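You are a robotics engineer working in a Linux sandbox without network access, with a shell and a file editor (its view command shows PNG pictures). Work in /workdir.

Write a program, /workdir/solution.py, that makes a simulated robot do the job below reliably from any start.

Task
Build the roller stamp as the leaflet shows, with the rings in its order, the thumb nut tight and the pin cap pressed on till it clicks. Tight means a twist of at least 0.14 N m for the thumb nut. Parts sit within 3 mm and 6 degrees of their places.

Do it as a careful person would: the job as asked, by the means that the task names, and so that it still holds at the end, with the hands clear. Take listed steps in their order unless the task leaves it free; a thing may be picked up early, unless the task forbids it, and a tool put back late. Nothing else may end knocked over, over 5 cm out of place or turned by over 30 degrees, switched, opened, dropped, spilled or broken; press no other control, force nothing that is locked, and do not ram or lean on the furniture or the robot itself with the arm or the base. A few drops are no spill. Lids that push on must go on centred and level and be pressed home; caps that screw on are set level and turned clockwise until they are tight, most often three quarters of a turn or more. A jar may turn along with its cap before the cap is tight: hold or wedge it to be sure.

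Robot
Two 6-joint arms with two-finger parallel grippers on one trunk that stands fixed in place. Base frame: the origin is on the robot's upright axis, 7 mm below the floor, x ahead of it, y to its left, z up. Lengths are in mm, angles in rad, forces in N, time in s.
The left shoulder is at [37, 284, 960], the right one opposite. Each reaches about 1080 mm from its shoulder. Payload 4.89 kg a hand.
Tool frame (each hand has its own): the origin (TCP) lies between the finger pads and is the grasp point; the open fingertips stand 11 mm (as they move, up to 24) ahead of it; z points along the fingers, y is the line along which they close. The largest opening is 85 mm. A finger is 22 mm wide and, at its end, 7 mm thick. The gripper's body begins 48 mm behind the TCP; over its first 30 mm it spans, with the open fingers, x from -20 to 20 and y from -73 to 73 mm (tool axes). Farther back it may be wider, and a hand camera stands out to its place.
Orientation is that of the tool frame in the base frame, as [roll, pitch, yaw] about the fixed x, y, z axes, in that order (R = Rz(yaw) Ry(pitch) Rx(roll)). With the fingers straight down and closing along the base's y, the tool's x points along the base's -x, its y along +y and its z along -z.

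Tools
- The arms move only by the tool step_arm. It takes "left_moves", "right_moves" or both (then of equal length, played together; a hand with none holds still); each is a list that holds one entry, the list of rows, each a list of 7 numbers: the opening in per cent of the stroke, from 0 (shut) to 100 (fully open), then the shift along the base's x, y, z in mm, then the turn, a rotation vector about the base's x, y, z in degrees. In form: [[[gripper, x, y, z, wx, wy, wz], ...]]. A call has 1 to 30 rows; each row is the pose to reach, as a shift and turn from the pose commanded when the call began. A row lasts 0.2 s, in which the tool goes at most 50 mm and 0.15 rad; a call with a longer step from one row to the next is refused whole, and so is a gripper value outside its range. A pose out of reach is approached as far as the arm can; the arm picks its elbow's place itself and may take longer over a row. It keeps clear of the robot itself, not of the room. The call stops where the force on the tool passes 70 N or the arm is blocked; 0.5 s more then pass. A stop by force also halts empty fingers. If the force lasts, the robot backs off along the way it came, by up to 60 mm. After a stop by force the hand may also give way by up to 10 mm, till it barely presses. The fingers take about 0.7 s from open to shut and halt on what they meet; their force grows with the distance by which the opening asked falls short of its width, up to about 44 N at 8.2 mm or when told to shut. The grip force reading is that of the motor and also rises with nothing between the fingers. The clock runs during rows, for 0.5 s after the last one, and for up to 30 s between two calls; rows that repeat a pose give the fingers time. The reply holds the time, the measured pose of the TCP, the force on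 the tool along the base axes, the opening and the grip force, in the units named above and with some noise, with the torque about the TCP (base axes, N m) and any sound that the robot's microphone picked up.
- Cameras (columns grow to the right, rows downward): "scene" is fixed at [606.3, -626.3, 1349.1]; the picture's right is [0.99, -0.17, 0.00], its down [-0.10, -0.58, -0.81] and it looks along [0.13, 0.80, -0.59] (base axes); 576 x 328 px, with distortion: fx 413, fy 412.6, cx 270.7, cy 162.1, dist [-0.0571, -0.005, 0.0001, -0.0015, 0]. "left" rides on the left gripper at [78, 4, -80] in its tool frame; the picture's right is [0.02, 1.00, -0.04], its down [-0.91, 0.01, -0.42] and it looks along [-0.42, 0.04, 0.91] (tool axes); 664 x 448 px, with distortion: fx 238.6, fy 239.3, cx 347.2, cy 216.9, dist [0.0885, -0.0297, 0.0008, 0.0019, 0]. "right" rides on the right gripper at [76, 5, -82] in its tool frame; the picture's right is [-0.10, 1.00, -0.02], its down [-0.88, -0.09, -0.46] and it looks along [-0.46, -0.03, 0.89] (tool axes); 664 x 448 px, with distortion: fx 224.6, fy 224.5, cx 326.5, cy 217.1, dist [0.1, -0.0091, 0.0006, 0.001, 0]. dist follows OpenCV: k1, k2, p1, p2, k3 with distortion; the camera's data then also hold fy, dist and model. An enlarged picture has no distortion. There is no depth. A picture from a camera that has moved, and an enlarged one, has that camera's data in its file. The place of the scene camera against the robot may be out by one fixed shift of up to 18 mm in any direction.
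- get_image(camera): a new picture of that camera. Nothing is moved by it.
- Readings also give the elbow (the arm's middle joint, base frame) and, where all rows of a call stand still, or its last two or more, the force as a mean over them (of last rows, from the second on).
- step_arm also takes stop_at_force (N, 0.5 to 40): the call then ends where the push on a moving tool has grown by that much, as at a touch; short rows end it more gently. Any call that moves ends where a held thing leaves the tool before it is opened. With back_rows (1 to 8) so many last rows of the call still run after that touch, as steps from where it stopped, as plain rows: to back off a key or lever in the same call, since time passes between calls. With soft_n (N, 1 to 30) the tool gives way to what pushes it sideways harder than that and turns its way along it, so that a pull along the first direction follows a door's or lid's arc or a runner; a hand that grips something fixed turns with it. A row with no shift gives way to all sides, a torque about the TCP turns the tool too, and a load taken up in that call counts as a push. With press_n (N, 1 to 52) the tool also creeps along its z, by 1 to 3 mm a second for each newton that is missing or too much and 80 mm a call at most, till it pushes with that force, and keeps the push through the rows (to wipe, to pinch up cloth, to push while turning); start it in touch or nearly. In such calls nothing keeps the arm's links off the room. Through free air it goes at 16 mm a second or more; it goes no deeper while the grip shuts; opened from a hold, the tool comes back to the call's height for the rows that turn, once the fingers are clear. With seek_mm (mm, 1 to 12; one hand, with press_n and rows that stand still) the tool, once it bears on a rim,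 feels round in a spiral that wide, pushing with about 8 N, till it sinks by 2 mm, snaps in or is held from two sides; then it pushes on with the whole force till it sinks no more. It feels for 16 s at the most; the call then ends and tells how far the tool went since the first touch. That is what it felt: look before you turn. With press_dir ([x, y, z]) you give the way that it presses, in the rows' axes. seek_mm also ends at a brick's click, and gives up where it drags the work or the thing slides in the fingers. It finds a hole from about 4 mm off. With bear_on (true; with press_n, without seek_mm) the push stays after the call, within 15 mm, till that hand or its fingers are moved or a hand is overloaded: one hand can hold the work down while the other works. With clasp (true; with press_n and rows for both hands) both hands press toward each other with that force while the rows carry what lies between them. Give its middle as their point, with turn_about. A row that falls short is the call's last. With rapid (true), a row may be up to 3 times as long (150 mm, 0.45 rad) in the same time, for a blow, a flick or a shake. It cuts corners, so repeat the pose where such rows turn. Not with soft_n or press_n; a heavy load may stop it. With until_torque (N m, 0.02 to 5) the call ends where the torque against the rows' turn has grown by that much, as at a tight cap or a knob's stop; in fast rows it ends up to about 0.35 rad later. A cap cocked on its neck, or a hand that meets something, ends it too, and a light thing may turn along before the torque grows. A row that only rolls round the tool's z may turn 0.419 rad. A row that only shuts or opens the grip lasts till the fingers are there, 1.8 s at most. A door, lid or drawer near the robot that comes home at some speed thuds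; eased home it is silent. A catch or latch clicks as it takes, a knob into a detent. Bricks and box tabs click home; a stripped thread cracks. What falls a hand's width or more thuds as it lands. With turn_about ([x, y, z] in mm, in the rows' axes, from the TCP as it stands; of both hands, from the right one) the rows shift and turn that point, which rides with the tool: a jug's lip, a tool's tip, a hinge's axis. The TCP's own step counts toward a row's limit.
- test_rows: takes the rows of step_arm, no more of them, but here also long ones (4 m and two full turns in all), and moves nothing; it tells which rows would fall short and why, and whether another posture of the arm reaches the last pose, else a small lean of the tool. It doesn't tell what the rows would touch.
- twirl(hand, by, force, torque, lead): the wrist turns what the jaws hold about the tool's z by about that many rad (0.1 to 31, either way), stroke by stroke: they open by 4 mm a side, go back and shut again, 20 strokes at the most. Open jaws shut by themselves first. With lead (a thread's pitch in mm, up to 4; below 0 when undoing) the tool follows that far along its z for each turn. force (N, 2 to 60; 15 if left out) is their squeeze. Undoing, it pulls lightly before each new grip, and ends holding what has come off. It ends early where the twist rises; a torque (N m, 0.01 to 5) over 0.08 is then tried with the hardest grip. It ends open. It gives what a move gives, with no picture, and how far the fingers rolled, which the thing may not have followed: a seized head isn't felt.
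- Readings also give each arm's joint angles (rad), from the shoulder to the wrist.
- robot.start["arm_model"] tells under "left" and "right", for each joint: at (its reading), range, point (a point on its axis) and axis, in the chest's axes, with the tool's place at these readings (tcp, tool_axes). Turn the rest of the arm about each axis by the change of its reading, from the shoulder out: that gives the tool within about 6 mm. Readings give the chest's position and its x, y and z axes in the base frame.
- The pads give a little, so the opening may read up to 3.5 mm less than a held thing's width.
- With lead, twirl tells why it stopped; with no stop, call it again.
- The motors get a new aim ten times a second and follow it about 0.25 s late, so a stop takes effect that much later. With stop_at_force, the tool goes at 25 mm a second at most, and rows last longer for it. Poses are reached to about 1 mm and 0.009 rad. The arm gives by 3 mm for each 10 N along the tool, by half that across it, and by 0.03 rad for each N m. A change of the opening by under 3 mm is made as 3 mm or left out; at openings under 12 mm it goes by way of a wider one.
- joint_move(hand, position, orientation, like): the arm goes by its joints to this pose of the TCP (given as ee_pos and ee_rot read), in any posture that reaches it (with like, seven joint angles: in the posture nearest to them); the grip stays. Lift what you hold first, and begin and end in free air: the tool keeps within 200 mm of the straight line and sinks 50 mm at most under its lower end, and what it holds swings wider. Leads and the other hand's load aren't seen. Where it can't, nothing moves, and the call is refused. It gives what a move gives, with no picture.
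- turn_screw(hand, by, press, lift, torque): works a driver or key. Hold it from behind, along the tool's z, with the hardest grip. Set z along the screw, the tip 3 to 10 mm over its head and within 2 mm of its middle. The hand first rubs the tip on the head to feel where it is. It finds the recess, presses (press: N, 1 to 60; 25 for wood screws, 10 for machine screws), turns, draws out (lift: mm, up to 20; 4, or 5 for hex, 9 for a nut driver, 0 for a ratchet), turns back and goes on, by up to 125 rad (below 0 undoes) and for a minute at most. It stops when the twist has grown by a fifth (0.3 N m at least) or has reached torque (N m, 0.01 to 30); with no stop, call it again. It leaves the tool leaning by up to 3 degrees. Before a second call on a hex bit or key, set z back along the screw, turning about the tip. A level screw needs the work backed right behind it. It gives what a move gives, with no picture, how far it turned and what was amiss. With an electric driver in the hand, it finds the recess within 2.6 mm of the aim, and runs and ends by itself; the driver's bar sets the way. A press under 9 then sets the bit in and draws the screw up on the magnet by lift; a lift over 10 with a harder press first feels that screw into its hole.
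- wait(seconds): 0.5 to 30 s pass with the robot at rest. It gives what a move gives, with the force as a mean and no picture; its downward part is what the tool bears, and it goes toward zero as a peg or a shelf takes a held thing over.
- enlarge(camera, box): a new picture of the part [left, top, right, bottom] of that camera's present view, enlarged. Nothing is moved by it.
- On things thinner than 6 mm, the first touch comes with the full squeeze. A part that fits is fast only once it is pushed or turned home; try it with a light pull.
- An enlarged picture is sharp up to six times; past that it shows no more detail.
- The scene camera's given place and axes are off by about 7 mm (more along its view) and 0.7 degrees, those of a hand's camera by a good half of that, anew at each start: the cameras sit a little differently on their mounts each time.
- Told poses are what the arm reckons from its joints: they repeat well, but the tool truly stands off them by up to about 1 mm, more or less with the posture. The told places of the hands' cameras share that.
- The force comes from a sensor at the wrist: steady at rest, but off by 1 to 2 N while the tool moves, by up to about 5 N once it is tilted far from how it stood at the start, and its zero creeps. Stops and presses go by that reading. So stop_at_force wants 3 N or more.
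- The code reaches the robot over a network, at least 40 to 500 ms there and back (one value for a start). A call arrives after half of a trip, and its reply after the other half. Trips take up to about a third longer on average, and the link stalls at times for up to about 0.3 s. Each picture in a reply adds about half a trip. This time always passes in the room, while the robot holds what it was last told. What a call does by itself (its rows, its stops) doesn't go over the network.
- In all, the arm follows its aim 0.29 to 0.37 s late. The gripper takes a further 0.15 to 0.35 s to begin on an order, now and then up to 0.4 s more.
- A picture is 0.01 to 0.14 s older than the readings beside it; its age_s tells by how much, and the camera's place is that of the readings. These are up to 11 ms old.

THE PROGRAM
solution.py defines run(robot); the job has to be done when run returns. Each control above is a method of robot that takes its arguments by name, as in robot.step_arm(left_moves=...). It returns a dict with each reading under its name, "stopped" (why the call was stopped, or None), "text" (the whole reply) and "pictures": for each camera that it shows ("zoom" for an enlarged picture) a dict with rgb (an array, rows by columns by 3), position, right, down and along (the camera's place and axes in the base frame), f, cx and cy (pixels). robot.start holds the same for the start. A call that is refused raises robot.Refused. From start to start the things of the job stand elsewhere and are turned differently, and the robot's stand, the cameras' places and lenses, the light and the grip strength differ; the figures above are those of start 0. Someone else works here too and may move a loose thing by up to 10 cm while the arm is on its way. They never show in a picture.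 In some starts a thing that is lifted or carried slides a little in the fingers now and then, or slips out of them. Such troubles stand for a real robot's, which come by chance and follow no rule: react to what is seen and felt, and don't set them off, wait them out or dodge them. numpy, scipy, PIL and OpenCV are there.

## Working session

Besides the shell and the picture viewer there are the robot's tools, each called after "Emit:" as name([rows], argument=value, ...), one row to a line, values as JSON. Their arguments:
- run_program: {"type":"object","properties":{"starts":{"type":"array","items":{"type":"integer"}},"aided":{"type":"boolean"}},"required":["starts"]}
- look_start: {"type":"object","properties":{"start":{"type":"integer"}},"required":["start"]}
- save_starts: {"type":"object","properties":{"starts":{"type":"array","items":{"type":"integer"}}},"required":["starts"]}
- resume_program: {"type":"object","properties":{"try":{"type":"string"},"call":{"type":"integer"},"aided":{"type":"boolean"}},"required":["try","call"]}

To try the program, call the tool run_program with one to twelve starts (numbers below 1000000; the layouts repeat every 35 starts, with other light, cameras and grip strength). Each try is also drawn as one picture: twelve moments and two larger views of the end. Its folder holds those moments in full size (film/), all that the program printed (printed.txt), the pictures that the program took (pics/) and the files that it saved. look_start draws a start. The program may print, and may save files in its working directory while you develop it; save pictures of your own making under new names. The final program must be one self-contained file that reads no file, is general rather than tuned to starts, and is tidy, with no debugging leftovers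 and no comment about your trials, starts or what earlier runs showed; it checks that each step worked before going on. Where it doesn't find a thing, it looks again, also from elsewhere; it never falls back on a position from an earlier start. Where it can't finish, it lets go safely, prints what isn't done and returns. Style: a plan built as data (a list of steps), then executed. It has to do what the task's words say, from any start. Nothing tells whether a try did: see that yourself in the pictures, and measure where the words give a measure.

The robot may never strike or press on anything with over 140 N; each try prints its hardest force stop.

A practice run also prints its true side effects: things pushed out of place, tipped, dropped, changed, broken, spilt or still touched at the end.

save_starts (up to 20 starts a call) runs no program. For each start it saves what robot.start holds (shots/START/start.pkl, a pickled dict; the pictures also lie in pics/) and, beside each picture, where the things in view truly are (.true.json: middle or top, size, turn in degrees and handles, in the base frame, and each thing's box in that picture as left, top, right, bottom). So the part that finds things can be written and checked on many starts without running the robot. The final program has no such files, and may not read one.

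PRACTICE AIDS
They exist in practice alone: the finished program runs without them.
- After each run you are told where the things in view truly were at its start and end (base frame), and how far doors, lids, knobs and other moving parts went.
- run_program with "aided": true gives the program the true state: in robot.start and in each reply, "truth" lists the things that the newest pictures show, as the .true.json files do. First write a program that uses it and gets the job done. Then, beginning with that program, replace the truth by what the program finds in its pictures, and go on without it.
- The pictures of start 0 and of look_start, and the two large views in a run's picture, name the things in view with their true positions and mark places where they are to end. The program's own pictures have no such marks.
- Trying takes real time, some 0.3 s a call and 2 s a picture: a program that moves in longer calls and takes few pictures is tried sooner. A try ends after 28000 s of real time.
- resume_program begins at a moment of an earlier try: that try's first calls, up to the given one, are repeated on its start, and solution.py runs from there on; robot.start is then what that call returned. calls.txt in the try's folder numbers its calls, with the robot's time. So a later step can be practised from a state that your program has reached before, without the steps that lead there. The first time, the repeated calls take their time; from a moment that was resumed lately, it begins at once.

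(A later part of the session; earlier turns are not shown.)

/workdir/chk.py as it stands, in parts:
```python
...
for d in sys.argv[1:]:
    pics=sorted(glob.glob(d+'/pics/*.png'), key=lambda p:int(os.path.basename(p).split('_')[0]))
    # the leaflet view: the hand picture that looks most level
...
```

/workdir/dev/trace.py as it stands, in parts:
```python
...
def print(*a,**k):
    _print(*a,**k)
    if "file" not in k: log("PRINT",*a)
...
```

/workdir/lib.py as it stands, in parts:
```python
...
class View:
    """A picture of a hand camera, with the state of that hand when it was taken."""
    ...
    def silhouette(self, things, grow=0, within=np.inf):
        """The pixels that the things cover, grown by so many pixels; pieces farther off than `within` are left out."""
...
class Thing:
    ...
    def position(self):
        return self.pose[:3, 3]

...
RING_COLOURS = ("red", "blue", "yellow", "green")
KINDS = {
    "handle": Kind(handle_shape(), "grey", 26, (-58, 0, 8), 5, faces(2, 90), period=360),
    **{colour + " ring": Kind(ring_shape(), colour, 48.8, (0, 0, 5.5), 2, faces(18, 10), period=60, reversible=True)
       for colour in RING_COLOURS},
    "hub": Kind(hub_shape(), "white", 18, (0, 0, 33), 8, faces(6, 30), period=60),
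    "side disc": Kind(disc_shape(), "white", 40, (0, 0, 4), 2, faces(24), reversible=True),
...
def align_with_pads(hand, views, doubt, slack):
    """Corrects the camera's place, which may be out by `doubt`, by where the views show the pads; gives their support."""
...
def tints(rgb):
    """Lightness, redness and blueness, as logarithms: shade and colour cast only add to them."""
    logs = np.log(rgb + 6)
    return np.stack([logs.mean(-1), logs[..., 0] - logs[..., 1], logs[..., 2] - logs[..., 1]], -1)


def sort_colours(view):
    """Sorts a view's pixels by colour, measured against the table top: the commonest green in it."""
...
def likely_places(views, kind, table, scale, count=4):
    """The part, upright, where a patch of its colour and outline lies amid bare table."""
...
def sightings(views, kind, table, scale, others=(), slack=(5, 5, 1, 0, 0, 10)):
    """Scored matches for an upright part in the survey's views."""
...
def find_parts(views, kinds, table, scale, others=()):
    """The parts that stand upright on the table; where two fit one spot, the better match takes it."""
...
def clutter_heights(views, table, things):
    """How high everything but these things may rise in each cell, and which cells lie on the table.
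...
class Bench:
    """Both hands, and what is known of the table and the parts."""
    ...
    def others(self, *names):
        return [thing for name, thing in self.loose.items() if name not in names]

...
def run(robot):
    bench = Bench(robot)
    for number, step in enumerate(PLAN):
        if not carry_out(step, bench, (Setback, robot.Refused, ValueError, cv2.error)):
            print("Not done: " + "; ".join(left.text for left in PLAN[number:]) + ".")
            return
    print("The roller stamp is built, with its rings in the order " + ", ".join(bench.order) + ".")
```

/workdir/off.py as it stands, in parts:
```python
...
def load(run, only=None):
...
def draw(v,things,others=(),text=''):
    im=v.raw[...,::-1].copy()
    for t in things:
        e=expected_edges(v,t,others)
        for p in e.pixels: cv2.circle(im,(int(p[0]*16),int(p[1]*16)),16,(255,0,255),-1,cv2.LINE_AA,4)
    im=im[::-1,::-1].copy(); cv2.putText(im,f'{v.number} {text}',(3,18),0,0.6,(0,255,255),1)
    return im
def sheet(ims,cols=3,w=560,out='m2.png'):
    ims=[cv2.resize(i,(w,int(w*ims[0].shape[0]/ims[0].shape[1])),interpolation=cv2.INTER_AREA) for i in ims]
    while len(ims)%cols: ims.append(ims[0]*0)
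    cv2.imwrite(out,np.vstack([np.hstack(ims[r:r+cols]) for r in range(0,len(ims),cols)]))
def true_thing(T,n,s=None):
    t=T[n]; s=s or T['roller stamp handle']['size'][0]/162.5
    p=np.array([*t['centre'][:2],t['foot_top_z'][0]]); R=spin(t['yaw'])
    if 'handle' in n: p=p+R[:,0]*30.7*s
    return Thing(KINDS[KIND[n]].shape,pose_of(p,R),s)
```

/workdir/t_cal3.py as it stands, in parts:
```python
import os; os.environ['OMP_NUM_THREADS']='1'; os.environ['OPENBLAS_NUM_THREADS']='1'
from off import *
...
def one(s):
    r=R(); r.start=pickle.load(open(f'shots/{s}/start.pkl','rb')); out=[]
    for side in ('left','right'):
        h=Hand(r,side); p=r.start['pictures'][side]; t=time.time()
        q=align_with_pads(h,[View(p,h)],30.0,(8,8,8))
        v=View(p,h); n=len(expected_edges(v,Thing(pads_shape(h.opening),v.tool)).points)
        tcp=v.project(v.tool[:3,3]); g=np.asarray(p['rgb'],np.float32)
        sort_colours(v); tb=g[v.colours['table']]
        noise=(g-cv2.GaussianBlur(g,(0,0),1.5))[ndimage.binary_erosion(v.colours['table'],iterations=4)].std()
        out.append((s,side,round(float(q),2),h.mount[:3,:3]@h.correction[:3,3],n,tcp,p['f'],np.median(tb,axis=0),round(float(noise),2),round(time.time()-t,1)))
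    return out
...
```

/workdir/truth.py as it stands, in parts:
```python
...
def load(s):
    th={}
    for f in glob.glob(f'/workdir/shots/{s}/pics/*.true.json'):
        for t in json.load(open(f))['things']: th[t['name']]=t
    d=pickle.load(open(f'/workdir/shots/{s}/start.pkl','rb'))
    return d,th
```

```bash
cd /workdir && cat > rp.py <<'EOF'
"""offline: rebuilds views of unaided runs from their pics"""
import os; os.environ['OMP_NUM_THREADS']='1'; os.environ['OPENBLAS_NUM_THREADS']='1'
from off import *
import sys, json, time
def pic(p):
    d=json.load(open(p[:-4]+'.json')); d['rgb']=cv2.imread(p)[...,::-1].copy(); return d
num=lambda p:int(os.path.basename(p).split('_')[0])
class R: pass
def mkview(f,h):
    p=pic(f); v=View(p,h); v.raw=p['rgb']; v.number=num(f); return v
def replay(run):
    s=run.split('start')[1]; r=R(); r.start=pickle.load(open(f'shots/{s}/start.pkl','rb')); b=Bench(r)
    fs=sorted([f for f in glob.glob(run+'/pics/*.png') if num(f)>0],key=num); zs=[f for f in fs if 'zoom' in f]
    cache=f'cache/{run[5:]}.pkl'; os.makedirs('cache',exist_ok=True)
    if not os.path.exists(cache):
        for i,h in enumerate(b.hands): align_with_pads(h,[mkview(f,h) for f in zs[2*i:2*i+2]],20.0,(8,8,8,1,1,1))
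        pickle.dump([h.correction for h in b.hands],open(cache,'wb'))
    for h,c in zip(b.hands,pickle.load(open(cache,'rb'))): h.correction=c
    fs=[f for f in fs if num(f)>num(zs[3])]; code=''.join(f.split('_')[-1][0] for f in fs); sets=[]
    for i in range(len(code)):
        if code[i:i+6]=='lllrrr': sets.append([sort_colours(mkview(f,b.hands[k//3])) for k,f in enumerate(fs[i:i+6])])
    T={}
    for f in glob.glob(f'shots/{s}/pics/*.true.json'):
        d=json.load(open(f)); T.update({t['name']:t for t in (d if isinstance(d,list) else d['things'])})
    return b,sets,T
def survey(b,views,z0):
    rings=[t for c in RING_COLOURS for sc,t in sightings(views,KINDS[c+" ring"],z0,1.0,slack=(5,5,15,0,0,10,10))[:1] if sc>0.4]
    b.table,b.scale=np.median([(r.position[2],r.scale) for r in rings],axis=0)
    b.loose=find_parts(views,KINDS,b.table,b.scale); b.clutter,b.top=clutter_heights(views,b.table,b.others())
    b.first_views,b.first_places=views,dict(b.loose)
EOF
cat > t_y.py <<'EOF'
from rp import *
b,sets,T=replay('runs/040_start50033'); survey(b,sets[0],T['pin cap']['foot_top_z'][0]); print(len(sets),set(KINDS)-set(b.loose))
cap=true_thing(T,'pin cap'); ims=[]
for vs in sets[:2]:
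  print([(round(s,2),t.position) for s,t in sightings(vs,KINDS['pin cap'],b.table,b.scale)],[t.position for t in likely_places(vs,KINDS['pin cap'],b.table,b.scale)])
  for v in vs:
    sh=tints(v.rgb); tb=np.median(sh[v.colours['table']],axis=0); m=ndimage.binary_erosion(v.silhouette([cap]))
    if m.any(): print(v.number,np.median(v.rgb[v.colours['table']],axis=0),np.median(v.rgb[m],axis=0),np.median(sh[m],axis=0)-tb,'dark %.2f table %.2f'%(v.colours['dark'][m].mean(),v.colours['table'][m].mean()))
for v in sets[0][2::3]:
    ims.append(draw(v,[])); o=v.raw[...,::-1].copy(); o[v.colours['dark']]=(255,0,255); o[v.colours['table']]=(0,160,0); ims.append(o[::-1,::-1])
sheet(ims,cols=2)
EOF
python t_y.py
```

```text
5 {'pin cap'}
[(np.float64(0.22), array([772.61,  23.5 , 740.38])), (np.float64(0.17), array([711.17, 379.91, 739.09])), (np.float64(0.14), array([ 739.66, -271.74,  740.35])), (np.float64(0.11), array([1178.11, -413.98,  740.57]))] [array([ 741.  , -273.  ,  740.37]), array([774.  ,  24.  , 740.37]), array([1173.  , -417.  ,  740.37]), array([711.  , 378.  , 740.37])]
21 [ 91.76 104.96  92.18] [36.85 36.57 35.38] [-0.87  0.06  0.03] dark 0.23 table 0.10
23 [80.38 91.51 79.99] [28.32 27.9  26.11] [-1.    0.11  0.06] dark 0.57 table 0.15
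26 [87.1  99.36 86.34] [39.66 40.75 38.01] [-0.76  0.08  0.05] dark 0.49 table 0.30
31 [84.51 99.12 86.54] [47.45 52.07 46.44] [-0.56 -0.   -0.01] dark 0.17 table 0.60
33 [ 85.04 100.01  87.57] [33.72 35.32 33.55] [-0.87  0.04  0.03] dark 0.40 table 0.19
36 [ 86.41 101.18  88.57] [38.51 39.81 37.62] [-0.79  0.08  0.05] dark 0.48 table 0.24
[(np.float64(0.26), array([815.08,  86.73, 740.86])), (np.float64(0.17), array([711.3 , 379.96, 738.91])), (np.float64(0.17), array([1183.97, -285.95,  741.08])), (np.float64(0.16), array([727.75, 359.3 , 740.94]))] [array([1176.  , -282.  ,  740.37]), array([816.  ,  87.  , 740.37]), array([711.  , 378.  , 740.37]), array([732.  , 363.  , 740.37])]
425 [ 91.18 104.48  91.69] [38.07 38.78 36.32] [-0.84  0.06  0.03] dark 0.23 table 0.16
427 [ 88.91 100.79  88.3 ] [34.24 33.5  32.19] [-0.92  0.11  0.06] dark 0.58 table 0.18
429 [81.94 93.57 81.36] [37.93 37.03 36.01] [-0.75  0.1   0.07] dark 0.58 table 0.24
433 [ 86.23 100.9   88.23] [82.29 79.31 62.75] [-0.24  0.16  0.03] dark 0.27 table 0.07
435 [ 88.64 104.06  91.28] [33.65 34.95 32.67] [-0.92  0.05  0.02] dark 0.39 table 0.20
438 [ 96.05 112.19  98.39] [43.08 44.61 41.71] [-0.8   0.08  0.06] dark 0.51 table 0.22
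```

View /workdir/m2.png

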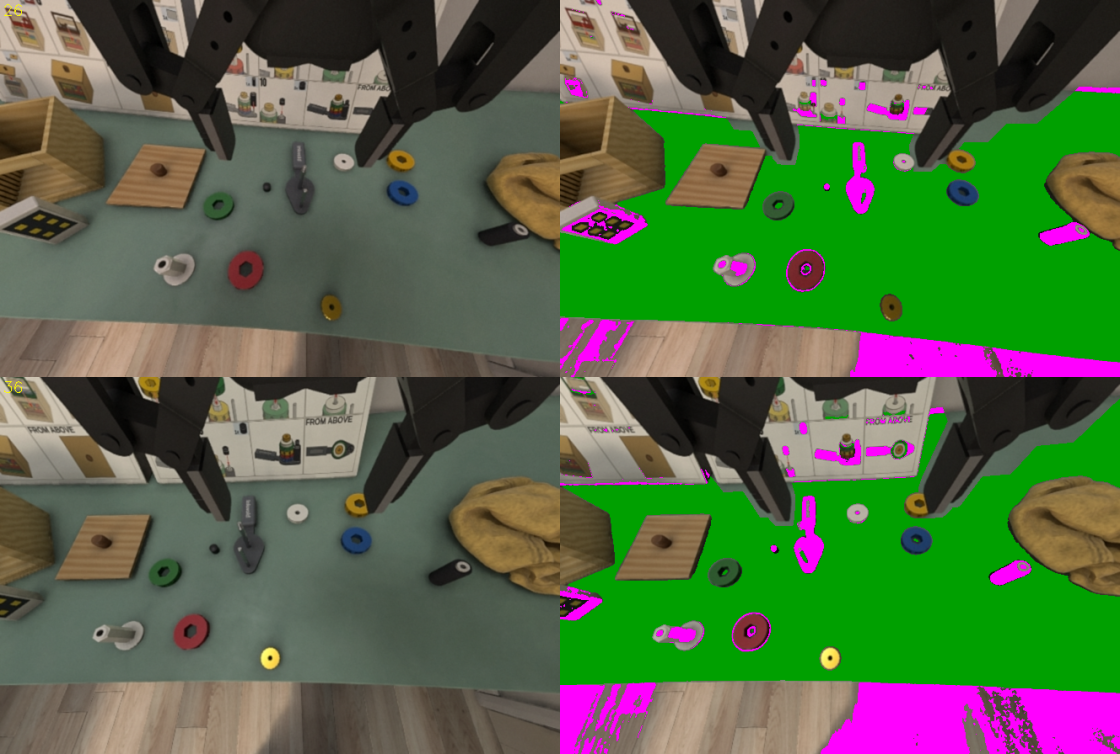

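```bash
cd /workdir && ls && diff -rq src src_v5; wc -l solution.py && cat src/60_survey.py
```

```text
a.txt
a1.txt
a2.txt
b.txt
base0.py
build.sh
cache
cal3.pkl
chk.py
dev
ed.py
lg.sh
lib.py
ls.sh
m1.png
m2.png
m3.png
m4.png
mkresume.py
mont.py
o1.txt
o2.txt
off.py
pics
rp.py
runs
shots
sl.sh
solution.py
src
src_v1
src_v2
src_v3
src_v4
src_v5
start0
stats.py
t_all.py
t_cal.py
t_cal2.py
t_cal3.py
t_col.py
t_col2.py
t_dims.py
t_geom.py
t_geom2.py
t_kin.py
t_leaf.py
t_leaf2.py
t_leaf3.py
t_light.py
t_pad.py
t_plan.py
t_stray.py
t_stray0.py
t_surv.py
t_tum.py
t_x.py
t_y.py
truth.py
vf.py
1846 solution.py


# ------------------------------------------------------------------------- surveying the table

CELL = 3.0
GRID_X, GRID_Y = np.arange(420, 1200, CELL), np.arange(-600, 600, CELL)
GRID = np.stack(np.meshgrid(GRID_X, GRID_Y, [0.0], indexing="ij"), -1)[:, :, 0]
LEVELS = np.arange(0.0, 260.0, 6.0)


def cells_of(points):
    """Grid indices of points; those beyond the grid get its nearest cell."""
    cells = np.round((points[..., :2] - GRID[0, 0, :2]) / CELL).astype(int)
    return np.clip(cells[..., 0], 0, len(GRID_X) - 1), np.clip(cells[..., 1], 0, len(GRID_Y) - 1)


def tints(rgb):
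    """Lightness, redness and blueness, as logarithms: shade and colour cast only add to them."""
    logs = np.log(rgb + 6)
    return np.stack([logs.mean(-1), logs[..., 0] - logs[..., 1], logs[..., 2] - logs[..., 1]], -1)


def sort_colours(view):
    """Sorts a view's pixels by colour, measured against the table top: the commonest green in it."""
    shades = tints(view.rgb)
    fingers = view.silhouette([view.gripper], 4)
    pool = shades[::3, ::3][~fingers[::3, ::3]]
    pool = pool[pool[:, 1] < np.percentile(pool[:, 1], 12) + 0.06]
    light, red, blue = np.moveaxis(shades - np.median(pool, axis=0), -1, 0)
    grey = (red > 0.05) & (red < 0.38) & (blue > -0.04) & (blue < 0.4) & (2 * red + blue > 0.22)
    view.colours = {
        "open": ~fingers,
        "table": (np.abs(red) < 0.1) & (np.abs(blue) < 0.14) & (np.abs(2 * red + blue) < 0.17) & (light > -1),
        "red": (red > 0.62) & (blue > 0.1 - red),
        "blue": (blue > 0.3) & (blue - red > 0.42),
        "yellow": (blue < -0.33) & (red > 0.05) & (red < 0.3 - blue / 2),
        "green": (red < -0.09) & (red + blue < -0.22),
        "white": grey & (light > -0.15),
        "grey": grey & (light < 0.45),
        "dark": grey & (light < 0.1),
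    }
    view.colours["mixed"] = ~view.colours["table"]
    view.colours = {name: mask & ~fingers for name, mask in view.colours.items()}
    view.shades = {"white": np.clip(0.2 + light / 0.5, 0, 1), "dark": np.clip(-light / 0.65, 0, 1)}
    return view


def marked(view, mask, points):
    """The mask's value where the view shows each of the points; nothing for those out of view."""
    pixels = view.project(points)
    column, row = np.moveaxis(np.clip(np.round(pixels), 0, view.lens.size - 1).astype(int), -1, 0)
    return mask[row, column] * view.lens.covers(pixels)


def colour_slice(views, colour, z):
    """For each cell, the share of the views that show this colour at that height."""
    votes = sum(marked(view, view.colours[colour], GRID + z * UP) * 1.0 for view in views)
    voters = sum(marked(view, view.colours["open"], GRID + z * UP) * 1.0 for view in views)
    return votes / np.maximum(voters, 2)


def rough_table_height(views):
    """The height at which the views best agree on where the bare top is."""
    heights = min(view.eye[2] for view in views) - np.arange(200, 550, 3.0)

    def agreement(z):
        points = GRID[::2, ::2] + z * UP
        shared = np.all([marked(view, view.colours["open"], points) for view in views], axis=0)
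        maps = [marked(view, view.colours["table"], points).astype(np.float32) for view in views]
        details = [bare - cv2.GaussianBlur(bare, (0, 0), 2) for bare in maps]
        return sum((one * other)[ndimage.binary_erosion(shared, iterations=3)].sum()
                   for one, other in itertools.combinations(details, 2))

    return max(heights, key=agreement) - RING_HEIGHT / 2


def likeness(views, thing, colour, others=(), unseen=0.0):
    """How well the thing's silhouette covers the pixels of its colour around it, and no others."""
    shares = []
    for view in views:
        if not view.lens.covers(view.project(thing.middle), 5):
            continue
        inside = view.silhouette([thing])
        around = view.silhouette([thing], 2 + int(6 * view.pixels_per_mm(thing.position)))
        hidden = view.silhouette(others, 1, within=np.linalg.norm(thing.middle - view.eye))
        around &= view.colours["open"] & ~hidden & (inside | ~view.silhouette(others, 1))
        if (inside & around).sum() > 0.6 * inside.sum():
            coloured, inside = view.colours[colour][around], inside[around]
            shares.append((coloured & inside).sum() / (coloured | inside).sum())
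    return np.median(shares) if shares else unseen


def footprint(thing, half=36):
    """The cells around the origin that the thing covers, seen from above."""
    mask = np.zeros((2 * half + 1,) * 2, np.uint8)
    for solid in thing.shape.solids:
        cells = np.round(8 * (thing.world(solid)[:, 1::-1] / CELL + half)).astype(np.int32)
        cv2.fillConvexPoly(mask, cv2.convexHull(cells), 1, shift=3)
    return mask > 0


def likely_places(views, kind, table, scale, count=4):
    """The part, upright, where a patch of its colour and outline lies amid bare table."""
    coloured, bare = colour_slice(views, kind.colour, table + 6), colour_slice(views, "table", table)
    upright, matches = Thing(kind.shape, np.eye(4), scale), []
    things = [upright.centred(upright.middle * UP, spin(yaw)) for yaw in np.arange(0, max(kind.period, 1), 10)]
    for inside in map(footprint, things):
        around = ndimage.binary_dilation(inside, iterations=3) & ~inside
        matches.append(cv2.filter2D(coloured, -1, inside / inside.sum() - around / around.sum())
                       * (cv2.filter2D(bare, -1, around / around.sum()) > 0.3))
    match, which = np.max(matches, axis=0), np.argmax(matches, axis=0)
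    peaks = map(tuple, np.argwhere((match == ndimage.maximum_filter(match, 9)) & (match > 0.2)))
    return [things[which[peak]].at(shifted(things[which[peak]].pose, GRID[peak] + table * UP))
            for peak in sorted(peaks, key=lambda peak: -match[peak])[:count]]


def neighbours(things, spot, radius=200.0):
    return [thing for thing in things if np.linalg.norm(thing.position - spot) < radius]


def sightings(views, kind, table, scale, others=(), slack=(5, 5, 1, 0, 0, 10)):
    """Scored matches for an upright part in the survey's views."""
    scored = []
    for thing in likely_places(views, kind, table, scale):
        near = neighbours(others, thing.position, 140)
        if likeness(views, thing, kind.colour, near) > 0.25:
            for reach in (7.0, 4.0):
                thing = refine(views, thing, slack, near, reach)
            scored.append((likeness(views, thing, kind.colour, near) * support(views, thing, near), thing))
    return sorted(scored, key=lambda entry: -entry[0])


def overlap(one, other):
    """Whether the middle of either thing lies over or under the other."""
    return any(a.hides((b.middle - 200 * UP)[None], b.middle + 200 * UP, 2.0)[0] for a, b in ((one, other), (other, one)))


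def find_parts(views, kinds, table, scale, others=()):
    """The parts that stand upright on the table; where two fit one spot, the better match takes it."""
    scored = [(score, name, thing) for name, kind in kinds.items()
              for score, thing in sightings(views, kind, table, scale, others)]
    found = {}
    for score, name, thing in sorted(scored, key=lambda entry: -entry[0]):
        if score > 0.25 and name not in found and not any(overlap(thing, other) for other in (*others, *found.values())):
            found[name] = thing
    return found


def clutter_heights(views, table, things):
    """How high everything but these things may rise in each cell, and which cells lie on the table.

    A point is empty if some view shows the bare top behind it.
    """
    bare = []
    for view in views:
        labels, _ = ndimage.label(ndimage.binary_opening(view.colours["table"]))
        broad = (labels > 0) & (np.bincount(labels.ravel())[labels] > 1500)
        bare.append(broad | (view.silhouette(things, 3) & view.colours["open"]))
    heights = np.full(GRID.shape[:2], LEVELS[-1])
    for level in LEVELS[:24]:
        open_cells = heights > level
        points = GRID[open_cells] + (table + level) * UP
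        empty = np.any([marked(view, mask, points) for view, mask in zip(views, bare)], axis=0)
        heights[open_cells] = np.where(empty, level, LEVELS[-1])
    heights = ndimage.grey_opening(ndimage.grey_closing(heights, size=5), size=2)
    labels, _ = ndimage.label(heights == 0)
    top = labels == 1 + np.bincount(labels.ravel(), minlength=2)[1:].argmax()
    hull = cv2.fillConvexPoly(np.zeros(top.shape, np.uint8), cv2.convexHull(np.argwhere(top)[:, ::-1]), 1) > 0
    heights = np.minimum(heights, np.maximum(102, 2.5 * CELL * ndimage.distance_transform_edt(~top)))
    heights[np.cumsum(ndimage.binary_erosion(hull, iterations=2, border_value=1), axis=0) == 0] = 0
    return heights, hull
```

```bash
cd /workdir && cat src/62_strays.py src/80_bench.py; cat rp.py t_y.py
```

```text
# ------------------------------------------------------------------ parts that have gone astray


def coloured_space(views, points, colour, masked):
    """For each point, how well the views agree that it has this colour; they have no say where they show a masked thing."""
    votes, voters = 0.0, 0.0
    for view in views:
        shown = view.colours["open"] & ~view.silhouette(masked, 1)
        votes = votes + marked(view, shown * view.colours[colour] * view.shades.get(colour, 1.0), points)
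        voters = voters + marked(view, shown, points)
    return (votes / np.maximum(voters, 2)) ** 2


def lumps(points, filled, credible, size, count=4):
    """The points at which a credible lump of this size is filled, the clearest first."""
    blur = size / 4 / (points[1, 1, 1] - points[0, 0, 0])
    near, wide, believed = (ndimage.gaussian_filter(volume, sigma, mode="constant")
                            for volume, sigma in ((filled, blur), (filled, 2 * blur), (credible, blur)))
    weights = (near - wide) * np.maximum(believed / (near + 1e-6) - 0.4, 0)
    peaks = map(tuple, np.argwhere((weights == ndimage.maximum_filter(weights, 7)) & (weights > 0)))
    return [points[peak] for peak in sorted(peaks, key=lambda peak: -weights[peak])[:count]]


def all_ways_up(kind):
    """Turns that point a part's axis in directions spread evenly over the sphere, or over its upper half."""
    for index, height in enumerate(np.arange(1, -0.1 if kind.reversible else -1, -0.005)):
        yield turn(np.degrees(np.arccos(height)) * spin(137.5 * index)[:, 0])


def collides(thing, table, others):
    """Whether the thing would have to lie partly inside the table or inside one of the others."""
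    points = thing.middle + 0.8 * (thing.surface - thing.middle)
    return thing.corners[:, 2].min() < table - 4 or any(other.contains(points).mean() > 0.15 for other in others)


def any_way_up(enlarged, views, kind, thing, table, others):
    """Fits a part that may lie in any way to enlarged views and the survey's views; gives a score and the fit."""
    like = functools.partial(likeness, views, colour=kind.colour, others=others)
    turned, starts = [thing.centred(thing.middle, axes) for axes in all_ways_up(kind)], []
    for view in enlarged:
        placed = placements(view, turned, 0.3 * thing.size + 4, thing.size / 40)
        along_sight = np.outer(np.linspace(-0.2, 0.3, 9) * thing.size, unit(thing.middle - view.eye))
        for start in sorted(placed[:40], key=like)[-3:] + placed[:4]:
            starts.append(max((start.at(shifted(start.pose, shift)) for shift in along_sight), key=like))
    starts += [] if kind.reversible else [start.reversed() for start in starts]
    fits = [(0.0, 0.0, thing)]
    for start in starts:
        fit = refine(enlarged + views, start, (4, 4, 4, 10, 10, 10), others, reach=thing.size / 16)
        coloured = like(fit)
        fit = search(enlarged[0], fit, 1.0, range(0, kind.period + 1, 5), others)
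        fit = refine(enlarged, fit, (4, 4, 4, 5, 5, 5), others, reach=1.0)
        if coloured > 0.3 and not collides(fit, table, others):
            shown = np.mean([support([view], fit, others) for view in enlarged])
            count = sum(len(expected_edges(view, fit, others).points) for view in enlarged)
            fit = fit.reversed() if kind.reversible and fit.tilt > 90 else fit
            fits.append(((shown - 0.4) * np.sqrt(coloured * count), shown * np.sqrt(coloured), fit.settled(table, 3.0)))
    return max(fits, key=lambda entry: entry[0])[1:]


# ------------------------------------------------------------------------------- the workbench

LEVEL = 0.01  # the tilt of what is known to stand flat on the table
GLIMPSED, SEEN, CLEARLY_SEEN = 0.4, 0.5, 0.68  # shares of a part's edges that show


class Bench:
    """Both hands, and what is known of the table and the parts."""

    def __init__(self, robot):
        self.hands = [Hand(robot, side) for side in ("left", "right")]
        self.kinds = dict(KINDS)  # the handle's grows with what is put on it
        self.loose = {}  # name: thing; a part that is neither here nor mounted is in a hand or astray
        self.mounted = {}  # name: pose on the handle
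        self.taken = None  # the name of the part last taken, and the tool's pose then
        self.failures = []  # the tool's poses at grasps that came to nothing
        self.order = None  # the rings' colours
        self.table, self.scale = None, 1.0
        self.top, self.clutter = None, None  # maps of the table and of what else stands on it
        self.first_views, self.first_places = None, None
        self.rounds = collections.Counter()

    def others(self, *names):
        return [thing for name, thing in self.loose.items() if name not in names]

    def terrain(self, *without):
        return Terrain(self.clutter, self.table, self.others(*without), self.failures)

    def width(self, name):
        return KINDS[name].width * self.scale

    def partner(self, hand):
        return next(other for other in self.hands if other is not hand)

    def nearest_hand(self, point):
        return min(self.hands, key=lambda hand: np.linalg.norm(hand.pose[:3, 3] - point))

    def on_handle(self, name):
        """The bare handle or a part on it."""
        return Thing(KINDS[name].shape, self.loose["handle"].pose @ self.mounted.get(name, np.eye(4)), self.scale)

    def stamp_without(self, name):
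        return [self.on_handle(other) for other in ("handle", *self.mounted) if other != name]

    def note_mounted(self, name, post, height, yaw):
        handle, shape = self.loose["handle"], handle_shape()
        self.mounted[name] = pose_of(self.scale * np.array([post, 0, height]), spin(yaw - handle.yaw))
        for other, pose in self.mounted.items():
            shape.add(KINDS[other].shape, pose_of(pose[:3, 3] / self.scale, pose[:3, :3]))
        self.kinds["handle"] = replace(KINDS["handle"], shape=shape, colour="mixed")
        self.loose["handle"] = replace(handle, shape=shape)

    def aside(self, purpose):
        """A shift that is different each time that one looks again for the same purpose."""
        count = self.rounds[purpose]
        self.rounds[purpose] += 1
        return 35 * (count > 0) * spin(130 * count)[:, 0]


# getting about


def park(hand):
    """Takes a hand up and to its own side."""
    goal = pose_of(hand.shoulder + (480, -30 * hand.sign, 70), tool_axes())
    hand.move(at_height(hand.pose, max(hand.pose[2, 3], goal[2, 3] - 130)), within=10.0)
    hand.move(goal, within=10.0)


def travel(bench, hand, goal):
    """Goes over whatever stands in the way, with the other hand out of it; a load is carried low as far as it can be."""
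    def go(pose, height):
        hand.move(at_height(hand.pose, max(height, hand.pose[2, 3])))
        hand.move(at_height(pose, height), stride=25.0 if hand.load else 40.0)

    park(bench.partner(hand))
    terrain, way = bench.terrain(), [hand.pose, *hand.way(goal, stride=10.0)]
    heights = np.full(len(way), min(hand.pose[2, 3] + 18, goal[2, 3]))
    for index, pose in enumerate(way):
        points = hand.bulk(pose, hand.opening)
        if hand.load:
            points = np.vstack([points, apply(pose, hand.load.surface)])
        heights[index:] += terrain.depths(points + (heights[index] - pose[2, 3] - 12) * UP)[-1]
    top = max(heights[-1], goal[2, 3])
    last_low = np.argmax((top - heights) * np.arange(len(way)))
    if hand.load and last_low:
        go(way[last_low], heights[last_low])
    go(goal, top)
    if terrain.depths(points)[1] > 0 and hand.lower(top - goal[2, 3], force=5):
        raise Setback(f"something is in the way of the {hand.side} hand")
    hand.move(goal)


# looking over the table


def look_from(hand, place, tilt=0.0):
    """A view from a place on the left, or from its mirror image for the right hand."""
    hand.move(pose_of(place * (1, hand.sign, 1), tool_axes(0, tilt)), within=10.0)
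    return sort_colours(hand.look())


def overview(bench, purpose):
    views, places = [], [(660, 290, 210), (815, 230, 210), (730, 50, 210)] + bench.aside(purpose) + bench.table * UP
    for hand in bench.hands:
        park(bench.partner(hand))
        park(hand)
        hand.set_grip(STROKE)
        views += [look_from(hand, place) for place in places]
    return views


def survey_table(bench):
    """Sets up the cameras, and finds the table's height, the kit's size and the parts."""
    views, aside = [], bench.aside("table")
    for hand in bench.hands:
        hand.set_grip(STROKE)
        views.append(look_from(hand, (680, 200, hand.shoulder[2] + 80) + aside))
        if calibrate(hand) < 0.75:
            raise Setback(f"the {hand.side} camera does not show its fingers clearly")
    bench.table = rough_table_height(views)
    views = overview(bench, "parts")
    rings = [thing for colour in RING_COLOURS for score, thing in
             sightings(views, KINDS[colour + " ring"], bench.table, 1.0, slack=(5, 5, 15, 0, 0, 10, 10))[:1] if score > 0.4]
    if len(rings) < 2:
        raise Setback("the rings are not to be seen")
    bench.table, bench.scale = np.median([(ring.position[2], ring.scale) for ring in rings], axis=0)
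    bench.loose = find_parts(views, KINDS, bench.table, bench.scale)
    bench.clutter, bench.top = clutter_heights(views, bench.table, bench.others())
    bench.first_views, bench.first_places = views, dict(bench.loose)


def read_leaflet(bench):
    views, place = [], (750, 80, bench.table + 320) + bench.aside("leaflet")
    for hand in reversed(bench.hands):
        park(bench.partner(hand))
        views.append(look_from(hand, place, tilt=48))
        park(hand)
    bench.order = ring_order(views, bench.table)
    if not bench.order:
        raise Setback("the leaflet can't be read")


def inspect(bench, views, name, spot):
    """Goes back to the two views that show a spot best, and enlarges it; gives a score and the part as it lies there."""
    thing = Thing(KINDS[name].shape, np.eye(4), bench.scale).centred(spot, np.eye(3))
    others = neighbours(bench.others(name), spot)

    def drawback(view):
        hidden = [other.hides(thing.surface, view.eye, 0.0) for other in others]
        hidden.append(~marked(view, view.colours["open"], thing.surface))
        return abs(np.linalg.norm(swing(UP, view.eye - spot)) - 28) + 60 * np.any(hidden, axis=0).mean()

    views, enlarged = sorted(views, key=drawback)[:4], []
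    for view in views[:2]:
        park(bench.partner(view.hand))
        view.hand.move(view.tool, within=10.0)
        enlarged.append(view.hand.look_at(surroundings(thing.corners, thing.size / 2)))
    return any_way_up(enlarged, views, KINDS[name], thing, bench.table, others)


def stray_spots(bench, views, name):
    """Where a part may have gone: lumps of its colour that are new and rest on something, and then the posts."""
    colour, size = KINDS[name].colour, Thing(KINDS[name].shape, np.eye(4), bench.scale).size
    known = {**bench.loose, **{other: bench.on_handle(other) for other in bench.mounted}}
    points = GRID[:, :, None] + (bench.table + 4 + LEVELS[:17, None]) * UP
    filled = coloured_space(views, points, colour, [thing for other, thing in known.items() if KINDS[other].colour == colour])
    before = ndimage.maximum_filter(coloured_space(bench.first_views, points, colour, bench.first_places.values()), 3)
    ground = ndimage.maximum_filter(bench.terrain().layers[0], int(size / CELL)) * bench.top
    new = np.maximum(filled - 1.5 * before, 0) if name in bench.first_places else filled
    credible = new * (points[..., 2] < ground[..., None] + size + 6)
    return [*lumps(points, filled, credible, size), *bench.loose["handle"].world(box(POST_TOP, (0,), (70, 45, 20)))]


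def find_stray(bench, views, name):
    """Looks closer at each spot where the part may be, till it shows beyond doubt; else the best match counts."""
    best, terrain = 0.4, bench.terrain()
    for spot in stray_spots(bench, views, name):
        score, thing = inspect(bench, views, name, spot)
        if score > best and bench.top[cells_of(thing.middle)] and terrain.depths(thing.surface - 7 * UP)[1] > 0:
            best, bench.loose[name] = score, thing
        if best > 0.56:
            return


def find(bench, name):
    """Where a part is; if it has gone astray, the whole table is looked over anew."""
    def still_there(other):
        return likeness(views, bench.loose[other], bench.kinds[other].colour, bench.others(other), unseen=1.0) > 0.25

    if name not in bench.loose:
        views = overview(bench, name)
        if "handle" not in bench.loose or not still_there("handle"):
            bench.loose.pop("handle", None)
            for handle in find_parts(views, {"handle": bench.kinds["handle"]}, bench.table, bench.scale).values():
                bench.loose["handle"] = refine(views, handle, (5, 5, 10, 5, 5, 5), reach=4.0).settled(bench.table, 4.0)
        bench.loose = {other: thing for other, thing in bench.loose.items() if still_there(other)}
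        if "handle" in bench.loose and name != "handle":
            find_stray(bench, views, name)
        bench.clutter, bench.top = clutter_heights(views, bench.table, bench.others())
    if name not in bench.loose:
        raise Setback(f"the {name} is not to be seen")
    return bench.loose[name]


# looking from close by


def look_closely(bench, hand, name, earlier=()):
    """Brings a loose part's pose up to date from where the hand is, together with earlier views; gives the view."""
    thing, kind = bench.loose.pop(name), bench.kinds[name]
    others = neighbours(bench.others(), thing.position)
    view = hand.look_at(surroundings(thing.corners, 10))
    slack, span = (3, 3, 3, 4, 4, 5), {0: 0, 60: 30, 360: 10}[kind.period]
    if thing.tilt < LEVEL:
        slack, thing = (3, 3, 0.7, 0, 0, 5), thing.at(at_height(thing.pose, bench.table))
    starts = [thing, search(view, thing, 10, np.arange(-span, span + 1, 2), others)]
    thing, _ = best_fit([view, *earlier], starts, slack, others)
    if support([view], thing, others) < (GLIMPSED if name == "handle" else SEEN):
        raise Setback(f"the {name} is no longer where it was")
    bench.loose[name] = thing
    return view


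def fit_on_stamp(view, thing, yaws, slack, others):
    """Fits a thing whose place is known to within a few mm; gives the fit and its support."""
    starts = [thing.at(shifted(thing.pose, rise * UP)) for rise in (-1.5, 0, 1.5)]
    return best_fit([view], starts + [search(view, start, 2.0, yaws, others) for start in starts], slack, others, reach=1.0)


def look_at_mounted(bench, hand, name, points=None, yaws=(0,), slack=(1, 1, 0.5, 0, 0, 3)):
    """The bare handle or a part on it, as an enlarged picture shows it."""
    thing = bench.on_handle(name)
    view = hand.look_at(surroundings(thing.corners if points is None else thing.world(points), 6))
    thing, shown = fit_on_stamp(view, thing, yaws, slack, bench.stamp_without(name))
    if shown < GLIMPSED:
        raise Setback(f"the {name} does not show clearly")
    return thing


def look_at_load(hand):
    """Brings the pose of the part in the fingers up to date, for it may have slid."""
    thing = hand.load
    view = hand.look_at(surroundings(apply(hand.pose, thing.corners), 8)).in_tool_frame()
    starts = [thing.at(shifted(thing.pose, slide)) for slide in box((0, -3, 3), (0,), (-3, 0, 3, 6))]
    thing, shown = best_fit([view], starts, (2, 0.3, 2, 0, 2, 2), reach=1.5)
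    if shown < SEEN:
        raise Setback("the part does not sit properly in the fingers")
    hand.load = thing
"""offline: rebuilds views of unaided runs from their pics"""
import os; os.environ['OMP_NUM_THREADS']='1'; os.environ['OPENBLAS_NUM_THREADS']='1'
from off import *
import sys, json, time
def pic(p):
    d=json.load(open(p[:-4]+'.json')); d['rgb']=cv2.imread(p)[...,::-1].copy(); return d
num=lambda p:int(os.path.basename(p).split('_')[0])
class R: pass
def mkview(f,h):
    p=pic(f); v=View(p,h); v.raw=p['rgb']; v.number=num(f); return v
def replay(run):
    s=run.split('start')[1]; r=R(); r.start=pickle.load(open(f'shots/{s}/start.pkl','rb')); b=Bench(r)
    fs=sorted([f for f in glob.glob(run+'/pics/*.png') if num(f)>0],key=num); zs=[f for f in fs if 'zoom' in f]
    cache=f'cache/{run[5:]}.pkl'; os.makedirs('cache',exist_ok=True)
    if not os.path.exists(cache):
        for i,h in enumerate(b.hands): align_with_pads(h,[mkview(f,h) for f in zs[2*i:2*i+2]],20.0,(8,8,8,1,1,1))
        pickle.dump([h.correction for h in b.hands],open(cache,'wb'))
    for h,c in zip(b.hands,pickle.load(open(cache,'rb'))): h.correction=c
    fs=[f for f in fs if num(f)>num(zs[3])]; code=''.join(f.split('_')[-1][0] for f in fs); sets=[]
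    for i in range(len(code)):
        if code[i:i+6]=='lllrrr': sets.append([sort_colours(mkview(f,b.hands[k//3])) for k,f in enumerate(fs[i:i+6])])
    T={}
    for f in glob.glob(f'shots/{s}/pics/*.true.json'):
        d=json.load(open(f)); T.update({t['name']:t for t in (d if isinstance(d,list) else d['things'])})
    return b,sets,T
def survey(b,views,z0):
    rings=[t for c in RING_COLOURS for sc,t in sightings(views,KINDS[c+" ring"],z0,1.0,slack=(5,5,15,0,0,10,10))[:1] if sc>0.4]
    b.table,b.scale=np.median([(r.position[2],r.scale) for r in rings],axis=0)
    b.loose=find_parts(views,KINDS,b.table,b.scale); b.clutter,b.top=clutter_heights(views,b.table,b.others())
    b.first_views,b.first_places=views,dict(b.loose)
from rp import *
b,sets,T=replay('runs/040_start50033'); survey(b,sets[0],T['pin cap']['foot_top_z'][0]); print(len(sets),set(KINDS)-set(b.loose))
cap=true_thing(T,'pin cap'); ims=[]
for vs in sets[:2]:
  print([(round(s,2),t.position) for s,t in sightings(vs,KINDS['pin cap'],b.table,b.scale)],[t.position for t in likely_places(vs,KINDS['pin cap'],b.table,b.scale)])
  for v in vs:
    sh=tints(v.rgb); tb=np.median(sh[v.colours['table']],axis=0); m=ndimage.binary_erosion(v.silhouette([cap]))
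    if m.any(): print(v.number,np.median(v.rgb[v.colours['table']],axis=0),np.median(v.rgb[m],axis=0),np.median(sh[m],axis=0)-tb,'dark %.2f table %.2f'%(v.colours['dark'][m].mean(),v.colours['table'][m].mean()))
for v in sets[0][2::3]:
    ims.append(draw(v,[])); o=v.raw[...,::-1].copy(); o[v.colours['dark']]=(255,0,255); o[v.colours['table']]=(0,160,0); ims.append(o[::-1,::-1])
sheet(ims,cols=2)
```

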